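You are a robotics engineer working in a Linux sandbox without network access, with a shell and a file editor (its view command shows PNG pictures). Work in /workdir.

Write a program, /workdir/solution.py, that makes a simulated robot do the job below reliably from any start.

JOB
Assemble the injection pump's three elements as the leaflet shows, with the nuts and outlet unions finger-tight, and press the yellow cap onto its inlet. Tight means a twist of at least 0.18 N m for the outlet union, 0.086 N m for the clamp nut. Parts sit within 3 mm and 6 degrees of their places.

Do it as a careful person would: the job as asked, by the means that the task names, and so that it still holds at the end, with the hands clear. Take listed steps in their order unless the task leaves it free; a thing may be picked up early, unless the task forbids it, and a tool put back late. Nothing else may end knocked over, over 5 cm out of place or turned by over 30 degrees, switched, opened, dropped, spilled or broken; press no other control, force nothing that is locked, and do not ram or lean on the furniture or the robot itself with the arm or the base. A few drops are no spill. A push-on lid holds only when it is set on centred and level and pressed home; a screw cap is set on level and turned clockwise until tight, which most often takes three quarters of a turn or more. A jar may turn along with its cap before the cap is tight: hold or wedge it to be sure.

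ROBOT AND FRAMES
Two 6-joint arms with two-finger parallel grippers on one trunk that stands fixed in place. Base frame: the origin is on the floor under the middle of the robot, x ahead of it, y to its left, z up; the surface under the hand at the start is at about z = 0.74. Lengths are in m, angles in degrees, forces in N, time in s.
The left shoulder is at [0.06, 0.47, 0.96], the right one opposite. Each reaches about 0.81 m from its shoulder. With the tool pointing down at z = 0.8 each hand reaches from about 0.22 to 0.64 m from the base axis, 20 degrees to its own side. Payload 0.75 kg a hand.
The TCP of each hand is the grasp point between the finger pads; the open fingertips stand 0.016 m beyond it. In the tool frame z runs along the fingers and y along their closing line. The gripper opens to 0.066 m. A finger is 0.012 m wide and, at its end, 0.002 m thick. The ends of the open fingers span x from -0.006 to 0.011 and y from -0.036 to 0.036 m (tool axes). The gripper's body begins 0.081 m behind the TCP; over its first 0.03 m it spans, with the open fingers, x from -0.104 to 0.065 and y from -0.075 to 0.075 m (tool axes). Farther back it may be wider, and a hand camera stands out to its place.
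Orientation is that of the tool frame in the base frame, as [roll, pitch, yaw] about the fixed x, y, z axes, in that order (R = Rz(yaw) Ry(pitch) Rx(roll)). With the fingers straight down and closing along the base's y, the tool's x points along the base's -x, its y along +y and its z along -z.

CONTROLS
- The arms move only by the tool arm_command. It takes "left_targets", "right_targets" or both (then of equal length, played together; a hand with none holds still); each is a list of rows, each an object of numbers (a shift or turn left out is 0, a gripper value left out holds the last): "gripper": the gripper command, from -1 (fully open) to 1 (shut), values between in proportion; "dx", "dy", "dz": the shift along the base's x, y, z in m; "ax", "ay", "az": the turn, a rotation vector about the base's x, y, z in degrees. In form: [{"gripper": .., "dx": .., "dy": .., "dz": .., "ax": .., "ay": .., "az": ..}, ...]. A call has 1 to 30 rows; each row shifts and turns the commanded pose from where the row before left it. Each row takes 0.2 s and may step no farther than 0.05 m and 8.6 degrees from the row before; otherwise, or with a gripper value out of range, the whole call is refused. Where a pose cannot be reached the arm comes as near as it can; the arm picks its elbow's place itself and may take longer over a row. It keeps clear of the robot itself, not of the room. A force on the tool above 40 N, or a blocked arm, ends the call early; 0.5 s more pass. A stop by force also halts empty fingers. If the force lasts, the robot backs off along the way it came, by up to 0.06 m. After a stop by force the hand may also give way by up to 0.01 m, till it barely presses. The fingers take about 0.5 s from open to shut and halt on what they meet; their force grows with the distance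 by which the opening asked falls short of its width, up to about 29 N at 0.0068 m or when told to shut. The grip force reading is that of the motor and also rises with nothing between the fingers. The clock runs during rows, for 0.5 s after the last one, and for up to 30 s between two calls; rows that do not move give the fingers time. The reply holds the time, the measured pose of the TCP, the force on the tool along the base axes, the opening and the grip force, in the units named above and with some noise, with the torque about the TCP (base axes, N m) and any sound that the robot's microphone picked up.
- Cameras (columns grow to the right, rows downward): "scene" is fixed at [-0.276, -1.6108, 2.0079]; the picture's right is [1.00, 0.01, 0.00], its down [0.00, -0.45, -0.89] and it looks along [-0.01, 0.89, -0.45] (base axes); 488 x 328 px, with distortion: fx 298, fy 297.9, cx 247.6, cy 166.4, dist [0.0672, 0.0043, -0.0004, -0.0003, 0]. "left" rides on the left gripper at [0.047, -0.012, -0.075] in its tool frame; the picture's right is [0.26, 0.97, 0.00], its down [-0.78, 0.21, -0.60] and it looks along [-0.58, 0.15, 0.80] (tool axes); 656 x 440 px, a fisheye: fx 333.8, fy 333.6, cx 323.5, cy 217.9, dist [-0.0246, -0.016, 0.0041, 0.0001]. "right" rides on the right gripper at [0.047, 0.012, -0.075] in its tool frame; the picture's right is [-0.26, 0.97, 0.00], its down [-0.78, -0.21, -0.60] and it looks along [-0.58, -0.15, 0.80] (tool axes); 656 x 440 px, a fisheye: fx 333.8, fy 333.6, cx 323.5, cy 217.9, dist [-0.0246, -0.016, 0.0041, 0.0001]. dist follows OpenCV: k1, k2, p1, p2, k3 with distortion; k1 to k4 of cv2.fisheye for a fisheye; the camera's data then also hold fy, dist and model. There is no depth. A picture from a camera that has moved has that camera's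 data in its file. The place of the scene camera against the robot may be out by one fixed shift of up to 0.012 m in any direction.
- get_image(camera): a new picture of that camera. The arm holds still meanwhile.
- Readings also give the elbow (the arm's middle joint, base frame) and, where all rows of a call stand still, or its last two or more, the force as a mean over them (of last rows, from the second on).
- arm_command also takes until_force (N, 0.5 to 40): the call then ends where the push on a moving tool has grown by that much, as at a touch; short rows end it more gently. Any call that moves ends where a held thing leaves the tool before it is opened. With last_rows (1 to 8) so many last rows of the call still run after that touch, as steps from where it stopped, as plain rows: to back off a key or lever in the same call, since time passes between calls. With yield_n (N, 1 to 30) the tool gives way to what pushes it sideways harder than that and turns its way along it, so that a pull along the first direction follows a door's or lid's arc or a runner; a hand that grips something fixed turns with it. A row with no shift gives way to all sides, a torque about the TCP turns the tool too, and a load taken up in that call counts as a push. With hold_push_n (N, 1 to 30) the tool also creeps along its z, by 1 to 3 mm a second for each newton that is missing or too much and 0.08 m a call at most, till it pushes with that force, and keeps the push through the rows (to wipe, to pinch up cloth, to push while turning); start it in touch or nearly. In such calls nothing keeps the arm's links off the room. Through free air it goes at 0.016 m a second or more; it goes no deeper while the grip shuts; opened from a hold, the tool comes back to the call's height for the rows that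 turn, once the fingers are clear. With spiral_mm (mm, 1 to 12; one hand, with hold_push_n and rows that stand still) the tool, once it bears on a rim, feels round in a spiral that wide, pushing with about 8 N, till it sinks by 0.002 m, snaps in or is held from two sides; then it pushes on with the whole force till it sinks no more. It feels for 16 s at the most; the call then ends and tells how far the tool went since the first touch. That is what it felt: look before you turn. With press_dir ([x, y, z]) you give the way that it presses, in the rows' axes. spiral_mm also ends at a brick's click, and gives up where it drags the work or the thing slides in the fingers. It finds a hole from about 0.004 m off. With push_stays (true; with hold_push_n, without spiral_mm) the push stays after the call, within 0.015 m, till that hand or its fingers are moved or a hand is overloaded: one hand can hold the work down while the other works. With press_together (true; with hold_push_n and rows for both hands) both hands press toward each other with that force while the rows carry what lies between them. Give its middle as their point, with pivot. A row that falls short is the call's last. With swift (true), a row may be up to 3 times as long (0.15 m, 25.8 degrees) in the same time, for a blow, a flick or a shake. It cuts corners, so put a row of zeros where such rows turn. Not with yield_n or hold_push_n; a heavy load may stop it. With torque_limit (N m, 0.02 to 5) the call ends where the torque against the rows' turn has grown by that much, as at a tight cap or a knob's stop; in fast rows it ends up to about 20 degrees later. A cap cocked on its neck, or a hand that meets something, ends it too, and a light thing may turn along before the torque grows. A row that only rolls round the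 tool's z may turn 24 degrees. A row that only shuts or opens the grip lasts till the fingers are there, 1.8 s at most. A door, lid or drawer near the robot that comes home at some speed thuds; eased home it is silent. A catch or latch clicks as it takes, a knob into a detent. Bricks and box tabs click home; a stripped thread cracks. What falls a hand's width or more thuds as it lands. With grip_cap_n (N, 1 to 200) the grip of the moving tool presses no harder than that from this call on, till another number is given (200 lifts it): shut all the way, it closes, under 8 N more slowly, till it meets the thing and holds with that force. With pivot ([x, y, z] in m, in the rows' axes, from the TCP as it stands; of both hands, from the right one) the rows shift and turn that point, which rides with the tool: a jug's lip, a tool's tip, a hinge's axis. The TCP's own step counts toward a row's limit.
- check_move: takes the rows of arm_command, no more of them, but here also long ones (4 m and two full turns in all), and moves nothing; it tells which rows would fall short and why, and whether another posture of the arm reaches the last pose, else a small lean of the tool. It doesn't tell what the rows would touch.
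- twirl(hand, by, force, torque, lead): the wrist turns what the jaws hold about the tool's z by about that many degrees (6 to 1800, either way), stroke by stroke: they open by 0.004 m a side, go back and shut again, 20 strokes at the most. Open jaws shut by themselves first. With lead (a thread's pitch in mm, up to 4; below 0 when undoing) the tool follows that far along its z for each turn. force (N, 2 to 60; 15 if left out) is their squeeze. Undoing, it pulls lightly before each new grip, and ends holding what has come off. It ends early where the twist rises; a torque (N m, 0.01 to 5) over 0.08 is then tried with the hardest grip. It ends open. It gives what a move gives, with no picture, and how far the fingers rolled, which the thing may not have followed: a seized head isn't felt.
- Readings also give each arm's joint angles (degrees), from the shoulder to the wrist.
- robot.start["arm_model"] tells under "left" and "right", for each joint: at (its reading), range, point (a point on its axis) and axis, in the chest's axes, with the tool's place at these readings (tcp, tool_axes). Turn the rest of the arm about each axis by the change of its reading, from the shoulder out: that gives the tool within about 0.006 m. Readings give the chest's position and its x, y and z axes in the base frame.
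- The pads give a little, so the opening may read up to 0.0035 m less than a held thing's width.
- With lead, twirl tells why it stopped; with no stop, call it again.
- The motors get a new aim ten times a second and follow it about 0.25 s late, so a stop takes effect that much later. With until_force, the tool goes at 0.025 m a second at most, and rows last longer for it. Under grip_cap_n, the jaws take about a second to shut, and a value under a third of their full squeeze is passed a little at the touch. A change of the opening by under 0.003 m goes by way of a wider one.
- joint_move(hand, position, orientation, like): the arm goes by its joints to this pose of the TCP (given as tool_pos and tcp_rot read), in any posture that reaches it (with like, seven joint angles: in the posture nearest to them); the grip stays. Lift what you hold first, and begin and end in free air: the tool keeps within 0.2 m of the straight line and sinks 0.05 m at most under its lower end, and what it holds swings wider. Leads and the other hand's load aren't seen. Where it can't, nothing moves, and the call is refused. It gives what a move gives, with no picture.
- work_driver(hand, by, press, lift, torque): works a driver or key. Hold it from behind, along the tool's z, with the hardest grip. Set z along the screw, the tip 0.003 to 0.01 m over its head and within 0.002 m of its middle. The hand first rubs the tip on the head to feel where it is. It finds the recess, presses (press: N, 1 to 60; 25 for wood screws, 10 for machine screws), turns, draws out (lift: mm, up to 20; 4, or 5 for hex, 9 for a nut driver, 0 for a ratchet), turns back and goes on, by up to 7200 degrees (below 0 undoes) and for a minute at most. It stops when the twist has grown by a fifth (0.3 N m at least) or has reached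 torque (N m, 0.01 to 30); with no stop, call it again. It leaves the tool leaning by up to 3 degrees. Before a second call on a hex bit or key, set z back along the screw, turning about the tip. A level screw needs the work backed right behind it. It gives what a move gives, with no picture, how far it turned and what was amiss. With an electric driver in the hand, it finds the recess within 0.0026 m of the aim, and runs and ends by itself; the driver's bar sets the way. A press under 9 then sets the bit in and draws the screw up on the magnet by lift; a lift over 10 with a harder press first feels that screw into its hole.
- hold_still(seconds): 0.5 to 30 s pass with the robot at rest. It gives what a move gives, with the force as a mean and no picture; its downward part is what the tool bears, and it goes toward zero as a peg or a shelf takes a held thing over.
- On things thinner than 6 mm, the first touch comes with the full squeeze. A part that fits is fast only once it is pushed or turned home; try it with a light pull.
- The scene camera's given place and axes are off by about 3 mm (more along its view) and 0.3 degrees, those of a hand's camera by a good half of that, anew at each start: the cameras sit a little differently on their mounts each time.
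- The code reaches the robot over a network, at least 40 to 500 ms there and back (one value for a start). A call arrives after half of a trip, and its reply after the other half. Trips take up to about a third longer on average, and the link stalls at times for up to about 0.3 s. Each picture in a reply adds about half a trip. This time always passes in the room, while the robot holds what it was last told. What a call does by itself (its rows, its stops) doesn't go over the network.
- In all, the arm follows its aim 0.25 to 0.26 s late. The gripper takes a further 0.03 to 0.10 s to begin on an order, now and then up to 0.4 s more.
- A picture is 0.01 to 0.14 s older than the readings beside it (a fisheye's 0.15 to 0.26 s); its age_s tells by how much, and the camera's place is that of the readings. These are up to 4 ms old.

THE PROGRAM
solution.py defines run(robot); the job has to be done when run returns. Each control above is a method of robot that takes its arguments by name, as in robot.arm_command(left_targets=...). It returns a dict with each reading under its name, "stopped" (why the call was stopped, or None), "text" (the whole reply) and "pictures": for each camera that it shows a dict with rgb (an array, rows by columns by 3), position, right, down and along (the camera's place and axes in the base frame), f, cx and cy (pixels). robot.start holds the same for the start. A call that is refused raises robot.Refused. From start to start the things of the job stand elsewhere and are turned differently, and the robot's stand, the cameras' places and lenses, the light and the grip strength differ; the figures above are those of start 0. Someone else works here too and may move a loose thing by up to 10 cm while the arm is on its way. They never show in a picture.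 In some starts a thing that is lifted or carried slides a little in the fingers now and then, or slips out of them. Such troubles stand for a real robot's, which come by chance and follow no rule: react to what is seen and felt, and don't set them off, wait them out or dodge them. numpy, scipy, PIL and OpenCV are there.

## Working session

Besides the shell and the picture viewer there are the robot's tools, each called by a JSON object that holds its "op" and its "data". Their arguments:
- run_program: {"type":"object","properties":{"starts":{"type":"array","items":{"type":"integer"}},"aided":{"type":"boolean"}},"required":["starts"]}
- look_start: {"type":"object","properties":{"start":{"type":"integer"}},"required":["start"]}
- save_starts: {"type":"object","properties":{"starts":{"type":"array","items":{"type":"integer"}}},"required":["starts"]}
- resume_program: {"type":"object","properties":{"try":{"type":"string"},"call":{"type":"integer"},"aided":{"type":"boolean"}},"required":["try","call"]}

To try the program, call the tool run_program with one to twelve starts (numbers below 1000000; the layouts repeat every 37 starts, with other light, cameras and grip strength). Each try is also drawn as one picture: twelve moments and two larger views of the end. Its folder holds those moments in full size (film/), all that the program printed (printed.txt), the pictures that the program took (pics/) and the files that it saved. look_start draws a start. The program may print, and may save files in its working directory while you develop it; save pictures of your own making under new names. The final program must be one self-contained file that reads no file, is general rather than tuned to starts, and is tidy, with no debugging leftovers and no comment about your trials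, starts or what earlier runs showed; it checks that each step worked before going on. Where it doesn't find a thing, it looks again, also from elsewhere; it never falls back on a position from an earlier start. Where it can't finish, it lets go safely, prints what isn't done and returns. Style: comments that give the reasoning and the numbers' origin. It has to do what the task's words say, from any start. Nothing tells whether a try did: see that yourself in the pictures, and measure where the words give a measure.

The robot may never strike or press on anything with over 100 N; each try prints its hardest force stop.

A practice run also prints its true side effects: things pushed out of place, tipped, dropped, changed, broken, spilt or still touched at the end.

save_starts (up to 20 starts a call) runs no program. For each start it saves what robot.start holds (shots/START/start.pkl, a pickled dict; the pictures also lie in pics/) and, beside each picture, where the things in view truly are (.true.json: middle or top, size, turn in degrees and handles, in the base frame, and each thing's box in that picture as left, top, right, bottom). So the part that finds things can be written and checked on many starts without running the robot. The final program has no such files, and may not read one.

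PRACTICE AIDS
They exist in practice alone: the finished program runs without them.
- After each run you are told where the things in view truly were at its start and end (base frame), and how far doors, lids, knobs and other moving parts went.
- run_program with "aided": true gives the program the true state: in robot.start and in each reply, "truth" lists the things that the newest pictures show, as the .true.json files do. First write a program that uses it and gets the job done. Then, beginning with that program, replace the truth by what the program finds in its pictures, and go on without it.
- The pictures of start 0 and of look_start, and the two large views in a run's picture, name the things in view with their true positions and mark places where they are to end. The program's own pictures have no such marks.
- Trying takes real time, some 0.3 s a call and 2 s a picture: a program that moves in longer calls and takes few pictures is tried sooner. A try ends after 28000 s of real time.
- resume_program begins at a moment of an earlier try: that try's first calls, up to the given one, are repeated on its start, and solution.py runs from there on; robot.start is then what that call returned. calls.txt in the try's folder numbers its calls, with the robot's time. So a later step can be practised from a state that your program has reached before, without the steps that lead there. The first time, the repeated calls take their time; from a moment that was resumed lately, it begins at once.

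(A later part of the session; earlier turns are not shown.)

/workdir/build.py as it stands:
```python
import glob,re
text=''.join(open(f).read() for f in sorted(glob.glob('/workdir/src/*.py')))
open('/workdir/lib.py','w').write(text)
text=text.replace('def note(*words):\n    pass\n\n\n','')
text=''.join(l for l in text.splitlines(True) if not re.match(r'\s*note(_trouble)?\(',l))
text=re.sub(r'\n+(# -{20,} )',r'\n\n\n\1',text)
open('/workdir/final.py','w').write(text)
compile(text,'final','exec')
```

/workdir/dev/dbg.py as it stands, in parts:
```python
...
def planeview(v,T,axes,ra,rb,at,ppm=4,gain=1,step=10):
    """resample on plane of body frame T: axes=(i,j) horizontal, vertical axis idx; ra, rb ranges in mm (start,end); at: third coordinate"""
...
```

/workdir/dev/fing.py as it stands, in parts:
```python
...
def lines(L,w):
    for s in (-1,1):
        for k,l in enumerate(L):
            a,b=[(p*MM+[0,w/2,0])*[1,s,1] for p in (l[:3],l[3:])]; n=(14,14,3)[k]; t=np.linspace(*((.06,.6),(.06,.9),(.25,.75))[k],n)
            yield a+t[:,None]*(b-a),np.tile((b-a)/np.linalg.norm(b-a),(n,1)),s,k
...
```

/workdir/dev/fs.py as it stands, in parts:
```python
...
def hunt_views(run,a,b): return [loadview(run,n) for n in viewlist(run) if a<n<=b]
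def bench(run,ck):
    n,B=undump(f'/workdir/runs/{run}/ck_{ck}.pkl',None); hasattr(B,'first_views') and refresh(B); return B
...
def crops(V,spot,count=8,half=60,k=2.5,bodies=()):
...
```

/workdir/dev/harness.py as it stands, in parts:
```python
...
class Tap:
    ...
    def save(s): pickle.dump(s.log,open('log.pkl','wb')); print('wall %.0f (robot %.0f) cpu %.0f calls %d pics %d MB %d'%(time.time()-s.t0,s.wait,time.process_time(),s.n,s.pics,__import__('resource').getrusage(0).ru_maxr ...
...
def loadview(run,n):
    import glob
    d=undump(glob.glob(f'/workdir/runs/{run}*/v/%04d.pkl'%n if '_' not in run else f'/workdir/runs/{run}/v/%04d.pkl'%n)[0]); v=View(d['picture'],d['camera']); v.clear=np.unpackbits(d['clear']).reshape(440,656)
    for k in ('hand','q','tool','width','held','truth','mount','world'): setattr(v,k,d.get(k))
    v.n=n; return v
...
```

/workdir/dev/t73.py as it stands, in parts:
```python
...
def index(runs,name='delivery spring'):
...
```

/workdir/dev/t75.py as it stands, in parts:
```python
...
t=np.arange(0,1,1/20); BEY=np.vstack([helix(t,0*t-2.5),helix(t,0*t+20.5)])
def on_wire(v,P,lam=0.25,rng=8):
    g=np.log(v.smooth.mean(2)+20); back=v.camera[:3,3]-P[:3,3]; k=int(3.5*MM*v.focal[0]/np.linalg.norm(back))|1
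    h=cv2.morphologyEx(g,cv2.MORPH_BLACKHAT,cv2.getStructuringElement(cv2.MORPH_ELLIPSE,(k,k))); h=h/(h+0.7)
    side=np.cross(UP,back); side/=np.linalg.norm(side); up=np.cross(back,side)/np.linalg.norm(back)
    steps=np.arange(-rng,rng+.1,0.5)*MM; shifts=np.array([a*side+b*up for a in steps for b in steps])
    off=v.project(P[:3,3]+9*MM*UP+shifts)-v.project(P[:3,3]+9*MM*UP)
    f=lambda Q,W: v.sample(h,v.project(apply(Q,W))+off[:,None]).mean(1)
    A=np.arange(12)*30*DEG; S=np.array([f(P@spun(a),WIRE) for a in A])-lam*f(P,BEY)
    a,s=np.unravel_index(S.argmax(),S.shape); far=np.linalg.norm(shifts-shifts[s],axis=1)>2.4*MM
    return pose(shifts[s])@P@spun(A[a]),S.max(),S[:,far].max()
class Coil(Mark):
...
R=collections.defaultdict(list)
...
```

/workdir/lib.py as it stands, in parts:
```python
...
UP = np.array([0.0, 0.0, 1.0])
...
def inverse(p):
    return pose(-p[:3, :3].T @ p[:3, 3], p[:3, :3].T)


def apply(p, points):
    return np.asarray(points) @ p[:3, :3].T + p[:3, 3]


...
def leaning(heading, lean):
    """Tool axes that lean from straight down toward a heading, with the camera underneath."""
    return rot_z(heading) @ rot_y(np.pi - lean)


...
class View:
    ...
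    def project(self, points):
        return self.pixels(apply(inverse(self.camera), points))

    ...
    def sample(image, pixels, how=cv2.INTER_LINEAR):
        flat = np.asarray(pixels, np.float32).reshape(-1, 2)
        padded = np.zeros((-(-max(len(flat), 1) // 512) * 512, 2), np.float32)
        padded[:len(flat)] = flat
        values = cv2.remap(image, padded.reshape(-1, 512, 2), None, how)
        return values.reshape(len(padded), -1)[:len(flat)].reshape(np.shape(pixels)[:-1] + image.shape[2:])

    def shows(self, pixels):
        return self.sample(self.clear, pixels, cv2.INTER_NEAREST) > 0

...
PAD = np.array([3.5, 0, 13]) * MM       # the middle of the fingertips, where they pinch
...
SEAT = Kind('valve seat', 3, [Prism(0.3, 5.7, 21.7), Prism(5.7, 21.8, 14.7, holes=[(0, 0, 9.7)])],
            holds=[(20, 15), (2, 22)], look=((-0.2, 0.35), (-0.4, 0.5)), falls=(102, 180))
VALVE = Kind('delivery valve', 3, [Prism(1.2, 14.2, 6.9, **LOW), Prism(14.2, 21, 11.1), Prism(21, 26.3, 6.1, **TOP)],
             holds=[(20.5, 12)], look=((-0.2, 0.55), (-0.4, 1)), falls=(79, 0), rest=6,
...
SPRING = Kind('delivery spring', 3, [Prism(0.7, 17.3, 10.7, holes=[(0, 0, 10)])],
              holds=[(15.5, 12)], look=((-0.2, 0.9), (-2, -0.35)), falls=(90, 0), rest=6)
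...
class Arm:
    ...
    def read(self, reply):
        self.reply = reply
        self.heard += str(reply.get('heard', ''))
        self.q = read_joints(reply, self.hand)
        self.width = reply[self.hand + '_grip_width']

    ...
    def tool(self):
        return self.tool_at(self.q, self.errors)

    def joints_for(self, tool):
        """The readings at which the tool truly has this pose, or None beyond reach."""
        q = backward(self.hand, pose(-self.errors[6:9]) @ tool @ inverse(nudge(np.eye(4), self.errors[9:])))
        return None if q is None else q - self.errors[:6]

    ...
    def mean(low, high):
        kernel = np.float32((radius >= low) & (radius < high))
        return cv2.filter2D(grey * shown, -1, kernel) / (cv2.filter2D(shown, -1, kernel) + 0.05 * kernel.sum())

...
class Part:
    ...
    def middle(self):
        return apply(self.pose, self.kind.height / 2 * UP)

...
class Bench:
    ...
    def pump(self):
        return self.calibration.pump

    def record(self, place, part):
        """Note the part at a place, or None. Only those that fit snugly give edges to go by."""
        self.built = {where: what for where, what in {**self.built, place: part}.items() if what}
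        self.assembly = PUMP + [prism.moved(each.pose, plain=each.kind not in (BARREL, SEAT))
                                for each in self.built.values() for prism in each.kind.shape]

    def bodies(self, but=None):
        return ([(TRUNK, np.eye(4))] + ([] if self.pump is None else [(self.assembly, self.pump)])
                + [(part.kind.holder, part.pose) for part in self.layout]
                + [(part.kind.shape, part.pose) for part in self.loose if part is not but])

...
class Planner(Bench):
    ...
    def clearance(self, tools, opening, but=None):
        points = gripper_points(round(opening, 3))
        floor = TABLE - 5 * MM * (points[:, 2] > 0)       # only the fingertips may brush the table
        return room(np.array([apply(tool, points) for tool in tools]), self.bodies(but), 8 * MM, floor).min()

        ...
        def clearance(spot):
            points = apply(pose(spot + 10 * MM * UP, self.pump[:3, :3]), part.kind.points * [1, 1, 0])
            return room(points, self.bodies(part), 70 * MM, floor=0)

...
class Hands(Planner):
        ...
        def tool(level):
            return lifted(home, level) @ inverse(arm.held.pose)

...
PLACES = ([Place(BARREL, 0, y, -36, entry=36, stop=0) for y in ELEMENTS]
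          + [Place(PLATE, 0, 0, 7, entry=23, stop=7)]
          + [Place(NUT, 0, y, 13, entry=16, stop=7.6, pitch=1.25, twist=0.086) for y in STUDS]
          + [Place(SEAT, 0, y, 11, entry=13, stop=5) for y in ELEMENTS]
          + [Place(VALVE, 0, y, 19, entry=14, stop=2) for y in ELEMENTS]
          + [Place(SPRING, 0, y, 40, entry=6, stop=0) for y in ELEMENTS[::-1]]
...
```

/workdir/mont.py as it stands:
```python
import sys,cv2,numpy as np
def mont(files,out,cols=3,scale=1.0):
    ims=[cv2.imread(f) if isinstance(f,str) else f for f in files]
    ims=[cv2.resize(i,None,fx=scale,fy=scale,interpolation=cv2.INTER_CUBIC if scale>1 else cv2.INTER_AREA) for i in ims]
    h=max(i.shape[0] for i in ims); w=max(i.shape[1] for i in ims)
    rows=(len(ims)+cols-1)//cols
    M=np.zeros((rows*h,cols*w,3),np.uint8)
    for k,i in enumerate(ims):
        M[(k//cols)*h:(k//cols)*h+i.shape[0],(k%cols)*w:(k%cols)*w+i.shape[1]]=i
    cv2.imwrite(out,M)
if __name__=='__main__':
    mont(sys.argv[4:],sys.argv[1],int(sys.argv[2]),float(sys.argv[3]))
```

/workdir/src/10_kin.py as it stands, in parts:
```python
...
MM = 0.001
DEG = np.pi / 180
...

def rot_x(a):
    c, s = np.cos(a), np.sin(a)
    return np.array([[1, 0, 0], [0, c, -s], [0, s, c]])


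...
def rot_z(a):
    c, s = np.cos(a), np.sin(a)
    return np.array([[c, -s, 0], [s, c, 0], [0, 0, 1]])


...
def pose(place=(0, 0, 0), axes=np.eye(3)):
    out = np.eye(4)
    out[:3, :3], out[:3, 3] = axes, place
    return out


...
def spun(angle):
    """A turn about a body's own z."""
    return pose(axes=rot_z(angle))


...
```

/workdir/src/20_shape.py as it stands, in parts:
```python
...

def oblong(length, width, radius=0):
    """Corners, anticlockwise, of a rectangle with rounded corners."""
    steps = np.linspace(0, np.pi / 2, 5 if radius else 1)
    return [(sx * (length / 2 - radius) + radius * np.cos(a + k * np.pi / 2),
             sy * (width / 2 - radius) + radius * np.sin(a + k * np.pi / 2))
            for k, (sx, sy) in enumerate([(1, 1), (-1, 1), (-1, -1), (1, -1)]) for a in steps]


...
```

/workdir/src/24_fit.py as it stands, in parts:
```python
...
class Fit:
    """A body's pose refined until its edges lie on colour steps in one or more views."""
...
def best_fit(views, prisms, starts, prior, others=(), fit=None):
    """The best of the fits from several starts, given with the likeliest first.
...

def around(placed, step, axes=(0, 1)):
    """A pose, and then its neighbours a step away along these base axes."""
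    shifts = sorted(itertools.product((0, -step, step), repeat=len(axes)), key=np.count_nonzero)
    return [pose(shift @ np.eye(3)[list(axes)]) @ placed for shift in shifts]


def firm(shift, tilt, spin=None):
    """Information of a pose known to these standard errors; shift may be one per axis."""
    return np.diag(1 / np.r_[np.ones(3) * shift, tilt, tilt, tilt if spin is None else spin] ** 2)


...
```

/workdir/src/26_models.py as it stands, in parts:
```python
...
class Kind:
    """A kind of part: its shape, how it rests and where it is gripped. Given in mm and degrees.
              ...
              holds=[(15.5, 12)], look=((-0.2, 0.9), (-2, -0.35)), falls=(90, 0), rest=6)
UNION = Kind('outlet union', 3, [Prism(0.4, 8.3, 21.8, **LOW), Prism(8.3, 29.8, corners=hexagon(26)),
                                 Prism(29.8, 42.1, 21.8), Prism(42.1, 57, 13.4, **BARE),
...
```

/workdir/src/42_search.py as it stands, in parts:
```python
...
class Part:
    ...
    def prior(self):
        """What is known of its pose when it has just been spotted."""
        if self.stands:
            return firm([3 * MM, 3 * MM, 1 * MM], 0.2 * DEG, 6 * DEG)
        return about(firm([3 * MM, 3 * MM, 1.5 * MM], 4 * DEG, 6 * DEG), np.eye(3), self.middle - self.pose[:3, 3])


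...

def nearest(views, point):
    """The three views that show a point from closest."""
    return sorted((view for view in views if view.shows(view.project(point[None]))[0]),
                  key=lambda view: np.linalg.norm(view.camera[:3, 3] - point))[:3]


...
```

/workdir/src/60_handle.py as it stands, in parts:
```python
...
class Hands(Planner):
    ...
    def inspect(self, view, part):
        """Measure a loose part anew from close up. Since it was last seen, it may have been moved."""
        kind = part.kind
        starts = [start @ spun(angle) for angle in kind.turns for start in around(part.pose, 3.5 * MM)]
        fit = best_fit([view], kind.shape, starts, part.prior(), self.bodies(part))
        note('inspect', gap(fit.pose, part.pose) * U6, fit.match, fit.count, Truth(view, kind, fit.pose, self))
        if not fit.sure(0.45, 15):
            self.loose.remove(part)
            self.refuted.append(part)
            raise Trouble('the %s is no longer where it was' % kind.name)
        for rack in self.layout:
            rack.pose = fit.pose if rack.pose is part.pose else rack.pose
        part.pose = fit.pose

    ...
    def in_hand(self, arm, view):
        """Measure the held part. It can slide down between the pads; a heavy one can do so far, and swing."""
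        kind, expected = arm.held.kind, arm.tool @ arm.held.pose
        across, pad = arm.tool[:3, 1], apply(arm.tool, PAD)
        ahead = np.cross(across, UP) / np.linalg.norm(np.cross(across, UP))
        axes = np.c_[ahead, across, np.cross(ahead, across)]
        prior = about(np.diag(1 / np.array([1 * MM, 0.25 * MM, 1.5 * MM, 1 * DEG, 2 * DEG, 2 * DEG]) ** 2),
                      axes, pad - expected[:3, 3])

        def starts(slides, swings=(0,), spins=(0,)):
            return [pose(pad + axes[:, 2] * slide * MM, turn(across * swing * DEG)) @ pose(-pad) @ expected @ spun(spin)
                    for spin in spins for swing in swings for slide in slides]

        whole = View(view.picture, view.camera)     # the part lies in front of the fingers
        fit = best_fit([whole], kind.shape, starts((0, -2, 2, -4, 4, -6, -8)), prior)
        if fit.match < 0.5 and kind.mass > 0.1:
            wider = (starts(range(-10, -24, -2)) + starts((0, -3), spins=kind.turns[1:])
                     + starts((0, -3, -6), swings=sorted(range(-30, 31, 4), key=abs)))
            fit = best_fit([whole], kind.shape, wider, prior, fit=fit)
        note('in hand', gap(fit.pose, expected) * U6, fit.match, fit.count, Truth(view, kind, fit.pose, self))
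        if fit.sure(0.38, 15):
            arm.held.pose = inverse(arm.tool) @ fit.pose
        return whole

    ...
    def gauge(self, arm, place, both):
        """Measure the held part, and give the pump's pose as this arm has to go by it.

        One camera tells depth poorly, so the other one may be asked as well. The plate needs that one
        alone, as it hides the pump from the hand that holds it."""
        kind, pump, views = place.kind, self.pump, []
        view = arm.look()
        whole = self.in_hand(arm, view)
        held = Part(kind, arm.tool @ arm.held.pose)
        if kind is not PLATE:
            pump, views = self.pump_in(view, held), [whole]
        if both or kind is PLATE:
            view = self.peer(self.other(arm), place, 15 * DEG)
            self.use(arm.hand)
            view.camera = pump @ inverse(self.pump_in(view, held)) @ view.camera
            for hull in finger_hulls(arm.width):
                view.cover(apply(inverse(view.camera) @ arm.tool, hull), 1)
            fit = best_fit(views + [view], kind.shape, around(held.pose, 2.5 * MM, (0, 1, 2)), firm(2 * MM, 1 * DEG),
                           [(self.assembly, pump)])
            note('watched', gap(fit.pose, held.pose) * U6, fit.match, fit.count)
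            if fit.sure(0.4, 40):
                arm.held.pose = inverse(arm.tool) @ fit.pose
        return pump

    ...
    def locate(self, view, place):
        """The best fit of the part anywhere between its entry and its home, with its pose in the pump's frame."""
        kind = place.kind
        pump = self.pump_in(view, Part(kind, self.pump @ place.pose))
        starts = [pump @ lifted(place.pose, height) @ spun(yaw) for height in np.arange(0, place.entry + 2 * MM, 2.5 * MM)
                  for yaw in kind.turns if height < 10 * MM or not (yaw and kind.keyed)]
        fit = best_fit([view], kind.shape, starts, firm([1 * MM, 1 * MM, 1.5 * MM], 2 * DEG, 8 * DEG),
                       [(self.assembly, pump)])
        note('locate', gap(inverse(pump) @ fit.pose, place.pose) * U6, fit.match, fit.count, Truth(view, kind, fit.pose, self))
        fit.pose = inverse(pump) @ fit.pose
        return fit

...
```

```bash
cd /workdir; for v in "lam=0,rng=8" "lam=0.12,rng=8"; do sed "s/lam=0.25,rng=8/$v/" dev/t75.py > /tmp/t75.py; echo "== $v"; python3 /tmp/t75.py | grep -v "old\|expected\|  cyl\|coil.7\| coil " | grep -v "^04.*locate"; done
```

```text
== lam=0,rng=8
043_start46 622 inspect 0.20 0.19 [-0.22  0.38  1.64] [-0.05  0.6   1.78] [-0.27  0.42  1.64]
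043_start47 677 inspect 0.28 0.26 [-0.73 -0.97  0.69] [-0.3  -0.99  1.04] [-0.01 -0.87  0.92]
absent 043_start48 630 locate 0.05 0.05 0.27 [ 5.1  -4.09  1.33]
absent 043_start48 633 locate 0.10 0.10 0.43 [-7.26  2.48 -1.9 ]
absent 043_start48 636 locate 0.06 0.05 0.31 [-4.76 -2.1  -6.1 ]
043_start49 638 inspect 0.22 0.19 [-0.79 -0.72 -0.6 ] [-0.49 -0.85 -0.82] [-0.72 -0.75 -0.51]
043_start51 617 in hand1 0.47 0.37 [-1.2   2.91 -1.04] [-2.4   2.77 -1.16] [-1.31  2.84 -1.16]
043_start51 634 inspect 0.36 0.29 [-2.34  0.42 -0.6 ] [-3.87  0.39 -3.33] [-3.95  0.54 -3.29]
043_start53 369 inspect 0.20 0.17 [-0.91  1.65  0.6 ] [-0.31  1.79  0.73] [-0.58  1.73  0.62]
043_start53 392 inspect 0.15 0.12 [-0.64  0.54  0.63] [-0.55  0.37  0.72] [-0.77  0.57  0.66]
043_start54 579 inspect 0.29 0.25 [1.86 4.14 4.03] [-2.08  4.64 -1.97] [-3.89  4.59 -2.23]
043_start54 586 in hand1 0.39 0.33 [3.04 4.1  5.11] [ 2.82  3.53 -0.37] [ 3.57  4.05 -0.28]
absent 043_start54 597 locate 0.07 0.07 0.39 [-0.21 -3.02 -5.01]
absent 043_start54 600 locate 0.08 0.08 0.45 [-6.58  1.65 -2.28]
absent 043_start54 603 locate 0.08 0.07 0.44 [-3.12 -5.12 -6.09]
043_start54 623 inspect 0.32 0.25 [-4.55  3.27 -0.19] [-2.73  3.57 -2.26] [-4.45  3.53 -2.5 ]
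inspect 43 score [0.15 0.21 0.32] margin [0.02 0.03 0.06]
        wire mean [-1.02  0.32 -0.02] sd [1.02 1.17 1.21] 
    coilfree mean [-0.73  0.33 -0.05] sd [0.84 1.17 1.19] [0.47 0.54 0.64]
in hand1 43 score [0.35 0.38 0.48] margin [0.06 0.07 0.1 ]
        wire mean [-1.5   0.14  0.12] sd [1.95 0.9  0.99] 
    coilfree mean [-1.14  0.2   0.07] sd [1.68 0.94 0.94] [0.47 0.51 0.59]
in hand2 43 score [0.37 0.41 0.5 ] margin [0.04 0.07 0.1 ]
        wire mean [ 0.01 -0.02 -0.63] sd [1.51 0.51 0.49] 
    coilfree mean [ 0.13  0.04 -0.72] sd [1.11 0.48 0.47] [0.52 0.54 0.59]
locate 41 score [0.2  0.24 0.3 ] margin [0.01 0.02 0.04]
        wire mean [ 0.55  0.2  -1.28] sd [0.73 0.83 0.81] 
    coilfree mean [ 0.64  0.21 -1.31] sd [0.75 0.81 0.81] [0.54 0.56 0.62]
== lam=0.12,rng=8
043_start46 622 inspect 0.20 0.18 [-0.22  0.38  1.64] [-0.05  0.6   1.78] [-0.27  0.42  1.64]
043_start46 645 inspect 0.17 0.15 [-0.21  0.71  1.7 ] [-0.47  0.94  1.69] [-0.11  0.92  1.73]
043_start47 677 inspect 0.27 0.24 [-0.73 -0.97  0.69] [-0.3  -0.99  1.04] [-0.01 -0.87  0.92]
absent 043_start48 630 locate 0.05 0.05 0.27 [ 0.58 -1.55 -1.33]
absent 043_start48 633 locate 0.10 0.10 0.43 [-5.59  5.26  1.9 ]
absent 043_start48 636 locate 0.06 0.05 0.31 [-4.76 -2.1  -6.1 ]
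043_start49 638 inspect 0.20 0.17 [-0.79 -0.72 -0.6 ] [-0.49 -0.85 -0.82] [-0.72 -0.75 -0.51]
043_start51 617 in hand1 0.45 0.36 [-1.2   2.91 -1.04] [-2.4   2.77 -1.16] [-1.31  2.84 -1.16]
043_start51 634 inspect 0.35 0.27 [-2.34  0.42 -0.6 ] [-3.87  0.39 -3.33] [-3.95  0.54 -3.29]
043_start53 392 inspect 0.14 0.12 [-0.64  0.54  0.63] [-0.55  0.37  0.72] [-0.77  0.57  0.66]
043_start54 579 inspect 0.29 0.24 [1.86 4.14 4.03] [-2.08  4.64 -1.97] [-3.89  4.59 -2.23]
043_start54 586 in hand1 0.38 0.31 [3.04 4.1  5.11] [ 2.82  3.53 -0.37] [ 3.57  4.05 -0.28]
absent 043_start54 597 locate 0.07 0.07 0.39 [-0.21 -3.02 -5.01]
absent 043_start54 600 locate 0.07 0.07 0.45 [-3.35  8.05  6.08]
absent 043_start54 603 locate 0.07 0.07 0.44 [-3.12 -5.12 -6.09]
043_start54 623 inspect 0.31 0.24 [-4.55  3.27 -0.19] [-2.73  3.57 -2.26] [-4.45  3.53 -2.5 ]
inspect 43 score [0.14 0.2  0.31] margin [0.02 0.03 0.06]
        wire mean [-1.02  0.33 -0.02] sd [1.02 1.18 1.21] 
    coilfree mean [-0.73  0.32 -0.05] sd [0.83 1.17 1.19] [0.47 0.54 0.64]
in hand1 43 score [0.34 0.37 0.47] margin [0.06 0.07 0.1 ]
        wire mean [-1.5   0.17  0.14] sd [1.95 0.91 0.98] 
    coilfree mean [-1.16  0.2   0.09] sd [1.69 0.94 0.94] [0.47 0.51 0.59]
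in hand2 43 score [0.36 0.4  0.49] margin [0.04 0.07 0.11]
        wire mean [ 0.01 -0.01 -0.59] sd [1.51 0.51 0.51] 
    coilfree mean [ 0.05  0.04 -0.69] sd [1.15 0.47 0.48] [0.52 0.54 0.59]
locate 41 score [0.19 0.22 0.29] margin [0.01 0.02 0.04]
        wire mean [ 0.55  0.21 -1.28] sd [0.73 0.83 0.81] 
    coilfree mean [ 0.64  0.21 -1.31] sd [0.74 0.81 0.81] [0.54 0.56 0.62]
```

```bash
cd /workdir; sed -n '1,/^R=collections/p' dev/t75.py | sed 's/lam=0.25/lam=0/' > /tmp/t76.py; cat >> /tmp/t76.py <<'E'
ims=[]
for run,n,what,d,m,T,place in I:
    if (run[-2:],n) not in [('53',392),('46',622),('51',634),('47',649),('46',619),('51',656),('48',720),('54',623)]: continue
    v=loadview(run,n); pump,loose,built,layout=v.world
    if what=='inspect': P=min((p for p in loose if p.kind is SPRING),key=lambda p:np.linalg.norm(p.middle-apply(v.tool,PAD+[0,0,0.065]))).pose
    else: P=pump@[p for p in PLACES if p.name==place][0].pose
    Q,s1,s2=on_wire(v,P)
    ims+=crops([v],apply(P,[0,0,0.009]),half=35,k=5)+crops([v],apply(P,[0,0,0.009]),half=35,k=5,bodies=[([Coil(0)],Q)])
save(ims)
E
python3 /tmp/t76.py
```

```text
(no output)
```

View /workdir/pics/m1.png

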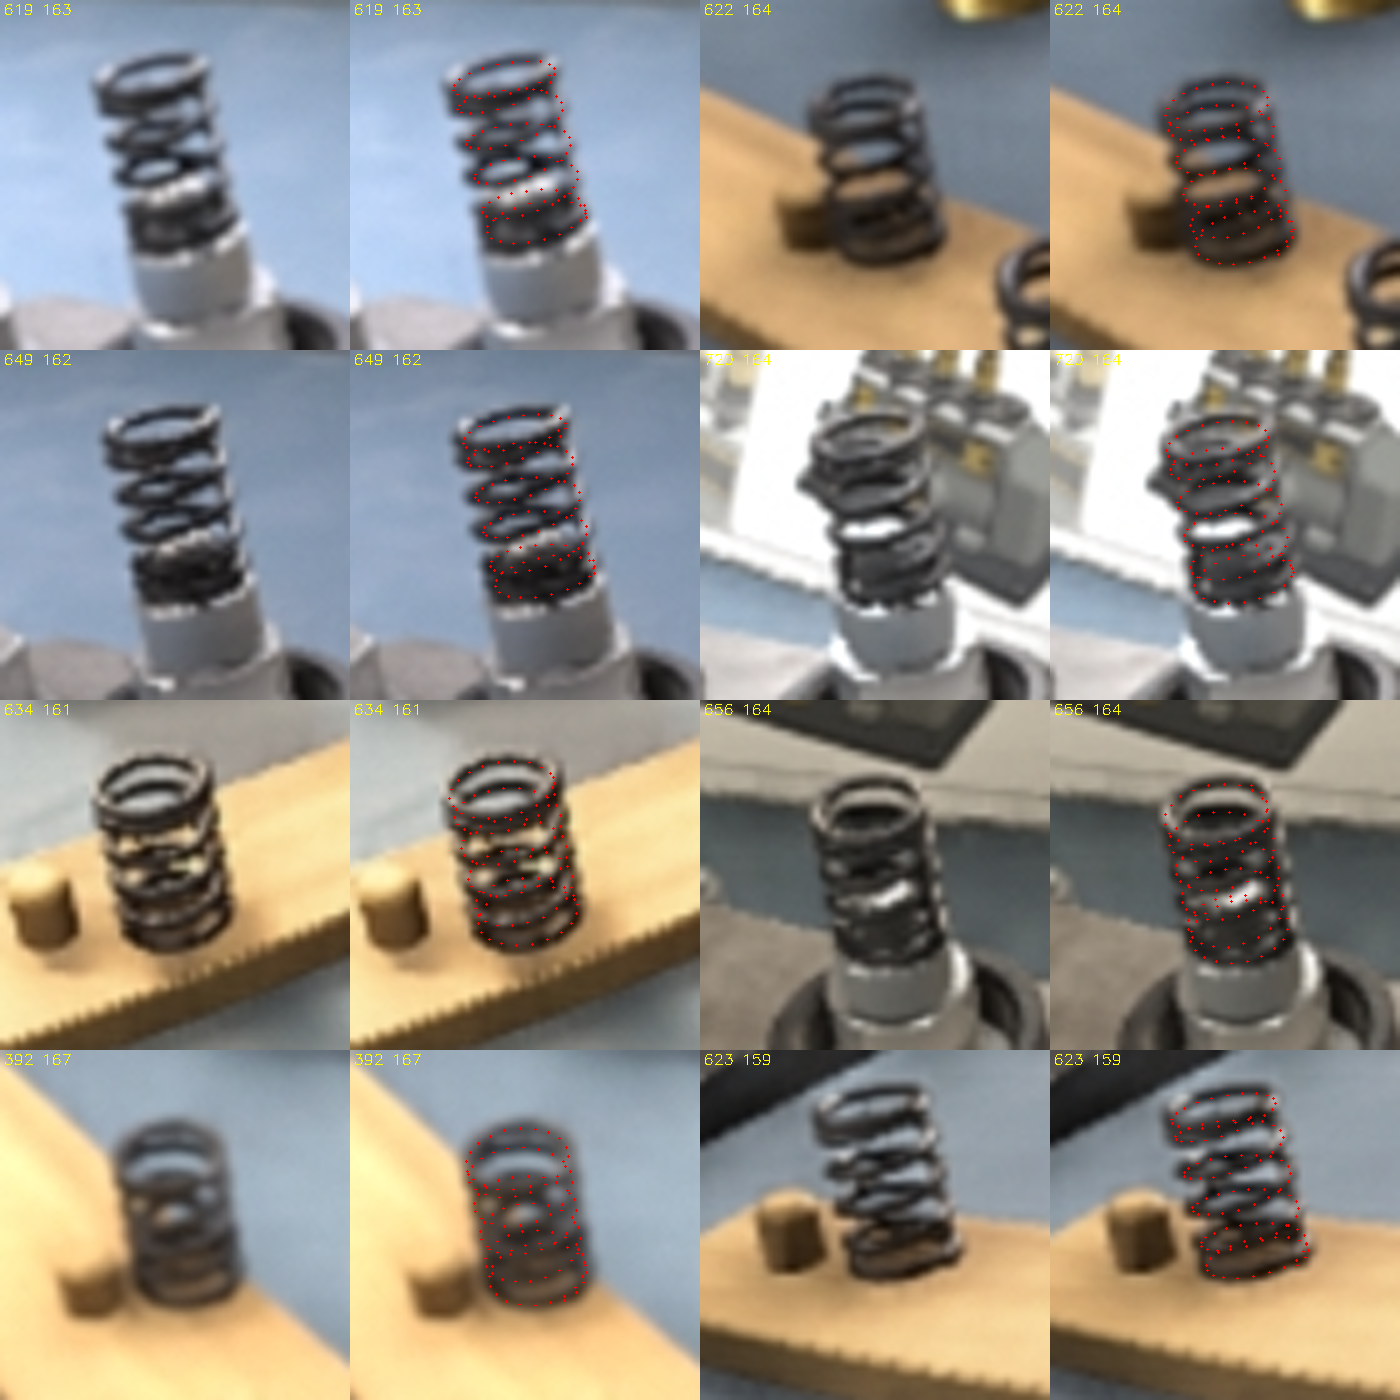

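```bash
cd /workdir; sed -n '1,/^R=collections/p' dev/t75.py | sed 's/lam=0.25,rng=8/lam=0,rng=7,K=3.5/; s/int(3.5\*MM/int(K*MM/' > /tmp/t77.py; cat >> /tmp/t77.py <<'E'
cases=[]
for run,n,what,d,m,T,place in I+[i for i in index(['043'],'delivery valve') if i[2]=='locate']:
    v=loadview(run,n); pump,loose,built,layout=v.world
    if what=='inspect':
        P=min((p for p in loose if p.kind is SPRING),key=lambda p:np.linalg.norm(p.middle-apply(v.tool,PAD+[0,0,0.065]))).pose; C=[('inspect',P)]
        C+=[('inspect absent',p.pose) for p in layout if p.kind is SPRING and not any(np.linalg.norm(p.middle-q.middle)<0.005 for q in loose) and v.shows(v.project(p.middle[None]))[0]]
    elif what=='locate':
        P=pump@[p for p in PLACES if p.name==place.replace('valve','spring')][0].pose; C=[('locate'+' absent'*(T is None or 'valve' in place),P)]
    else: C=[('in hand',v.tool@v.held.pose)]
    for name,P in C:
        r=[on_wire(v,P,K=K) for K in (3.5,5,7,10)]
        R[name].append([[x[1],x[1]-x[2],np.linalg.norm(x[0][:3,3]-r[0][0][:3,3])*1000] for x in r])
for k,r in R.items():
    r=np.array(r); print(k,len(r))
    for j in range(4): print('   ',np.percentile(r[:,j,0],[0,10,50,90,100]),'margin',np.percentile(r[:,j,1],[0,10,50]),'moved',np.sort(r[:,j,2])[-3:])
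E
python3 /tmp/t77.py
```

```text
inspect 43
    [0.15 0.21 0.32 0.37 0.39] margin [0.02 0.03 0.06] moved [0. 0. 0.]
    [0.2  0.26 0.38 0.42 0.44] margin [0.01 0.03 0.07] moved [0.5 0.5 0.5]
    [0.26 0.33 0.43 0.47 0.49] margin [0.   0.03 0.07] moved [0.5 0.5 5.1]
    [0.31 0.44 0.49 0.52 0.54] margin [0.01 0.04 0.06] moved [0.5  0.5  0.71]
in hand 86
    [0.35 0.39 0.48 0.53 0.57] margin [0.04 0.07 0.1 ] moved [0. 0. 0.]
    [0.4  0.45 0.54 0.59 0.64] margin [0.05 0.07 0.1 ] moved [0.5  0.71 1.  ]
    [0.44 0.49 0.57 0.62 0.65] margin [0.04 0.07 0.1 ] moved [0.5  1.   1.12]
    [0.46 0.52 0.6  0.64 0.67] margin [0.02 0.06 0.09] moved [0.5  1.12 1.12]
locate 41
    [0.2  0.24 0.3  0.36 0.42] margin [0.01 0.02 0.04] moved [0. 0. 0.]
    [0.25 0.29 0.39 0.45 0.49] margin [0.02 0.03 0.05] moved [0.5 0.5 0.5]
    [0.33 0.37 0.46 0.5  0.55] margin [0.02 0.03 0.05] moved [0.5  0.5  0.71]
    [0.41 0.45 0.49 0.52 0.57] margin [0.   0.02 0.04] moved [0.5  0.71 0.71]
inspect absent 35
    [0.01 0.02 0.04 0.05 0.06] margin [0. 0. 0.] moved [0. 0. 0.]
    [0.02 0.03 0.07 0.1  0.15] margin [0.   0.   0.01] moved [ 9.39 10.4  15.21]
    [0.02 0.04 0.12 0.2  0.23] margin [0. 0. 0.] moved [12.98 13.45 15.21]
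    [0.03 0.06 0.15 0.26 0.31] margin [0.   0.   0.01] moved [14.53 15.21 19.8 ]
locate absent 51
    [0.03 0.04 0.07 0.1  0.12] margin [0. 0. 0.] moved [0. 0. 0.]
    [0.05 0.08 0.14 0.2  0.24] margin [0.   0.   0.01] moved [11.42 12.08 14.87]
    [0.06 0.1  0.2  0.26 0.36] margin [0.   0.   0.01] moved [13.46 13.73 13.93]
    [0.08 0.13 0.23 0.32 0.4 ] margin [0.   0.   0.01] moved [13.46 13.73 15.04]
```

```bash
cd /workdir; python3 - <<'E'
import re
def sub(f,a,b):
    s=open(f).read(); assert s.count(a)==1,(f,a,s.count(a)); open(f,'w').write(s.replace(a,b))
sub('src/20_shape.py','''def oblong(length''','''class Wire(Mark):
    """A wire, 1.2 mm thick, through points given in mm."""

    def edges(self, eye, spacing):
        runs = unit(np.gradient(self.corners, axis=0))
        across = unit(np.cross(runs, eye - self.corners))
        return [(self.corners + side * 0.6 * MM * across, runs) for side in (-1, 1)]


def oblong(length''')
sub('src/10_kin.py','''def rot_x(a):''','''def unit(vectors):
    return vectors / (np.linalg.norm(vectors, axis=-1, keepdims=True) + 1e-12)


def rot_x(a):''')
sub('src/26_models.py','''UNION = Kind(''','''# The spring from close up: four open coils between two flat ones.
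COILS = Wire([rot_z(2 * np.pi * turns) @ [4.9, 0, np.interp(turns, (0, 1, 5, 6), (1, 1.5, 16.5, 17))]
              for turns in np.arange(0, 6, 0.05)])
UNION = Kind(''')
sub('src/42_search.py','''def nearest(views, point):''','''def measure(view, kind, starts, prior, others=()):
    """The fit of a part in a picture from close up, from one of these poses."""
    if kind is not SPRING:
        return best_fit([view], kind.shape, starts, prior, others)
    # Any coil of a spring would pass for its end. So the whole wire is first laid on thin dark lines.
    middle = Part(kind, starts[0]).middle
    back = view.camera[:3, 3] - middle
    size = int(3.5 * MM * view.focal[0] / np.linalg.norm(back)) | 1
    dark = cv2.morphologyEx(np.log(view.smooth.mean(2) + 20), cv2.MORPH_BLACKHAT,
                            cv2.getStructuringElement(cv2.MORPH_ELLIPSE, (size, size)))
    side = unit(np.cross(view.camera[:3, 1], back))
    shifts = np.mgrid[-7:7.1:0.5, -7:7.1:0.5].reshape(2, -1).T * MM @ [side, np.cross(unit(back), side)]
    wires = view.project([apply(starts[0] @ spun(k * 30 * DEG), COILS.corners) for k in range(12)])
    moves = view.project(middle + shifts) - view.project(middle)
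    scores = view.sample(dark / (dark + 0.7), wires + moves[:, None, None]).mean(2)
    shift, k = np.unravel_index(scores.argmax(), scores.shape)
    fit = Fit([view], [COILS], pose(shifts[shift]) @ starts[0] @ spun(k * 30 * DEG), prior, others, reaches=(2, 2, 2))
    fit.match = np.sqrt(2 * scores.max())       # a spring scores 0.15 to 0.55, an empty place 0.12 at most
    return fit


def nearest(views, point):''')
sub('src/60_handle.py','''for start in around(part.pose, 3.5 * MM)]
        fit = best_fit([view], kind.shape, starts, part.prior(), self.bodies(part))''','''for start in around(part.pose, ways * 3.5 * MM)]
        fit = measure(view, kind, starts, part.prior(), self.bodies(part))''')
sub('src/60_handle.py','''        kind = part.kind
        starts = [start''','''        kind, ways = part.kind, view.camera[:3, :2].T
        starts = [start''')
sub('src/60_handle.py','fit = best_fit([whole], kind.shape, starts((0, -2, 2, -4, 4, -6, -8)), prior)','fit = measure(whole, kind, starts((0, -2, 2, -4, 4, -6, -8)), prior)')
sub('src/60_handle.py','''        fit = best_fit([view], kind.shape, starts, firm([1 * MM, 1 * MM, 1.5 * MM], 2 * DEG, 8 * DEG),
                       [(self.assembly, pump)])''','''        fit = measure(view, kind, starts, firm([1 * MM, 1 * MM, 1.5 * MM], 2 * DEG, 8 * DEG), [(self.assembly, pump)])''')
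sub('src/60_handle.py','around(held.pose, 2.5 * MM, (0, 1, 2)), firm','around(held.pose, np.eye(3) * 2.5 * MM), firm')
sub('src/24_fit.py','''def around(placed, step, axes=(0, 1)):
    """A pose, and then its neighbours a step away along these base axes."""
    shifts = sorted(itertools.product((0, -step, step), repeat=len(axes)), key=np.count_nonzero)
    return [pose(shift @ np.eye(3)[list(axes)]) @ placed for shift in shifts]''','''def around(placed, steps):
    """A pose, and then its neighbours these steps away."""
    ways = sorted(itertools.product((0, -1, 1), repeat=len(steps)), key=np.count_nonzero)
    return [pose(way @ steps) @ placed for way in ways]''')
E
cat > dev/ed.py <<'E'
def sub(f,a,b):
    f='/workdir/src/'+f if '/' not in f else f
    s=open(f).read(); assert s.count(a)==1,(f,a,s.count(a)); open(f,'w').write(s.replace(a,b))
E
python3 build.py; cat > dev/t78.py <<'E'
import sys; sys.path[:0]=['/workdir','/workdir/dev']
from fs import *
from dbg import show
run='043_start48'; B=bench(run,'trouble674'); V=hunt_views(run,636,674)
for v in V: print(v.n,v.hand,(v.camera[:3,3]*1000).round(),end=' | ')
p=apply(B.pump,[0,0.12,-0.07]); ims=crops(V,p,count=6,half=115,k=2)
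p=apply(B.pump,[0,-0.15,-0.07]); ims+=crops(V,p,count=3,half=115,k=2)
save(ims,3)
E
python3 dev/t78.py
```

```text
640 left [ 429.  198. 1024.] | 643 left [ 518.  208. 1011.] | 646 left [ 283.   69. 1027.] | 649 left [ 334.  209. 1026.] | 652 left [ 467.  291. 1022.] | 655 left [ 552.  298. 1005.] | 658 left [ 286.  288. 1026.] | 661 left [ 427.  377. 1022.] | 664 left [ 518.  376. 1015.] | 668 right [ 283.  -67. 1026.] | 671 right [ 424. -199. 1020.] | 674 right [ 514. -209. 1012.] | 
```

View /workdir/pics/m1.png

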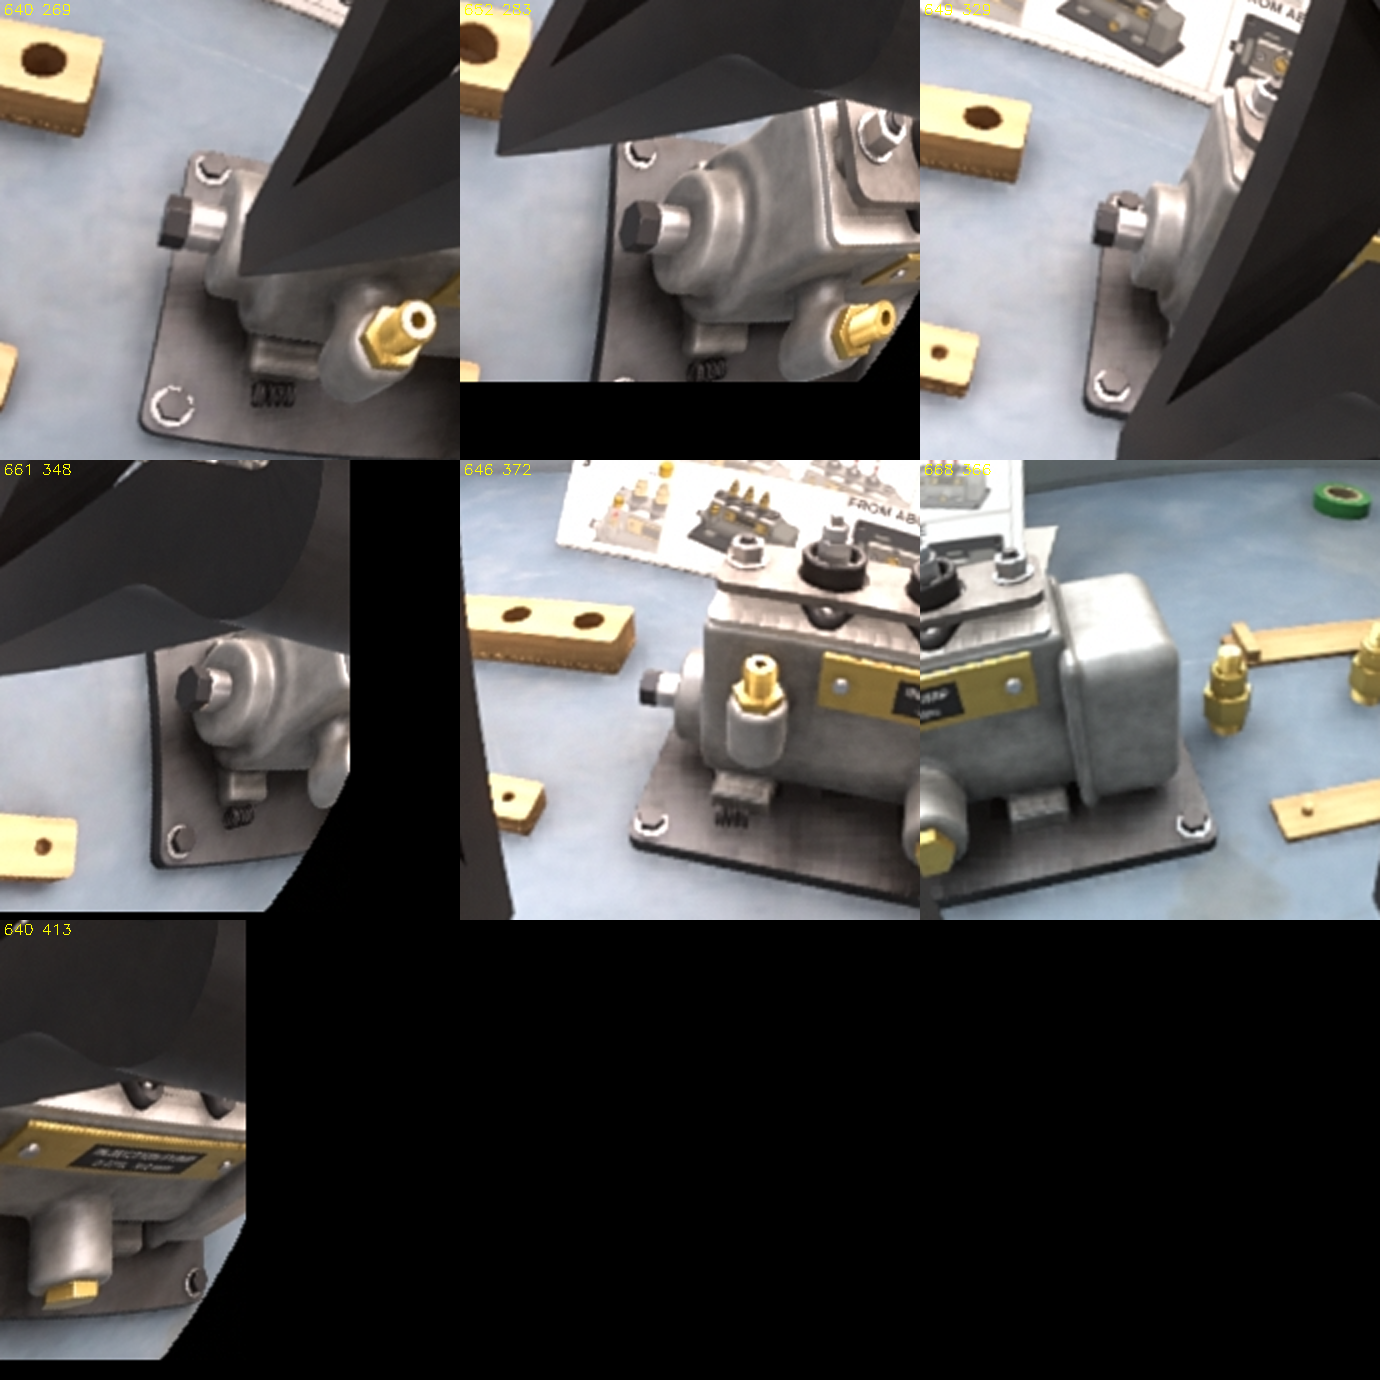

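```bash
cd /workdir; cat > dev/t78.py <<'E'
import sys; sys.path[:0]=['/workdir','/workdir/dev']
from fs import *
from dbg import show,planeview
run='043_start48'; B=bench(run,'trouble674'); V={v.n:v for v in hunt_views(run,636,674)}
ims=[planeview(V[n],B.pump,(1,2),(170,70),(-20,-120),0,ppm=4,gain=1.3) for n in (646,649,640)]
ims+=[planeview(V[n],B.pump,(1,0),(170,70),(50,-50),-72,ppm=4,gain=1.3) for n in (640,643,652)]
save(ims,3)
E
python3 dev/t78.py
cat > dev/t79.py <<'E'
import sys; sys.path[:0]=['/workdir','/workdir/dev']
from fs import *
import glob
for run in ('043_start51','043_start52'):
    B=bench(run,'p07'); B.record(PLACES[0],B.built[PLACES[0]]); arm=B.arms['left']; part=[p for p in B.loose if p.kind is SEAT][0]; print(run,apply(inverse(B.pump),part.middle)*1000)
    print('lean/heading',*['%9d'%h for h in range(-40,-101,-10)])
    for lean in range(45,81,5):
        row=[]
        for h in range(-40,-101,-10):
            tool=pose(part.pose[:3,3]+20*MM*UP,leaning(h*DEG,lean*DEG))@pose(-PAD); q=arm.joints_for(tool)
            row.append('%3d '%(B.clearance([tool],29*MM,part)/MM)+('  -  ' if q is None else '%2d/%2d'%(q[1]/DEG,q[2]/DEG)))
        print('%12d'%lean,*row)
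E
python3 dev/t79.py
```

```text
043_start51 [ 127.84   89.77 -112.5 ]
lean/heading       -40       -50       -60       -70       -80       -90      -100
          45 -18 67/43  -8 70/36   0 79/18   6   -     6   -     6   -     8   -  
          50 -17 65/50  -6 68/44  -2 74/31  -2   -    -1   -    -2   -     8   -  
          55 -18 64/55  -8 67/49  -6 72/38  -6   -    -7   -    -6   -     8   -  
          60 -19 64/58 -11 67/53 -12 72/42 -12   -   -10   -    -6   -     8   -  
          65 -17 65/61 -15 67/55 -14 72/44 -13 84/20 -13   -    -6   -     0   -  
          70 -18 66/62 -17 69/56 -10 73/46 -10 85/22 -10   -    -9   -    -9   -  
          75 -18 68/63 -18 70/57 -18 75/46 -18 87/21 -18   -   -18   -   -18   -  
          80 -26 70/62 -26 73/56 -26 78/45 -26 92/14 -26   -   -26   -   -26   -  
043_start52 [ 106.96   75.46 -112.02]
lean/heading       -40       -50       -60       -70       -80       -90      -100
          45 -34 65/47 -25 68/42 -17 73/31 -12   -    -1   -     8   -     8   -  
          50 -33 64/53 -27 66/48 -17 70/39  -8   -    -2   -     3   -     1   -  
          55 -34 63/58 -26 65/53 -15 69/44 -13 78/26  -3   -    -2   -    -4   -  
          60 -33 63/61 -27 65/57 -11 69/48 -13 77/31 -10   -    -8   -    -6   -  
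          65 -34 64/64 -23 66/59 -13 70/50 -14 77/34 -13   -   -13   -    -7   -  
          70 -34 65/65 -19 67/60 -13 71/51 -13 78/35 -10   -   -10   -    -9   -  
          75 -31 67/66 -18 69/61 -18 73/52 -18 80/35 -18   -   -18   -   -18   -  
          80 -30 69/65 -26 71/60 -26 75/51 -26 83/33 -26   -   -26   -   -26   -  
```

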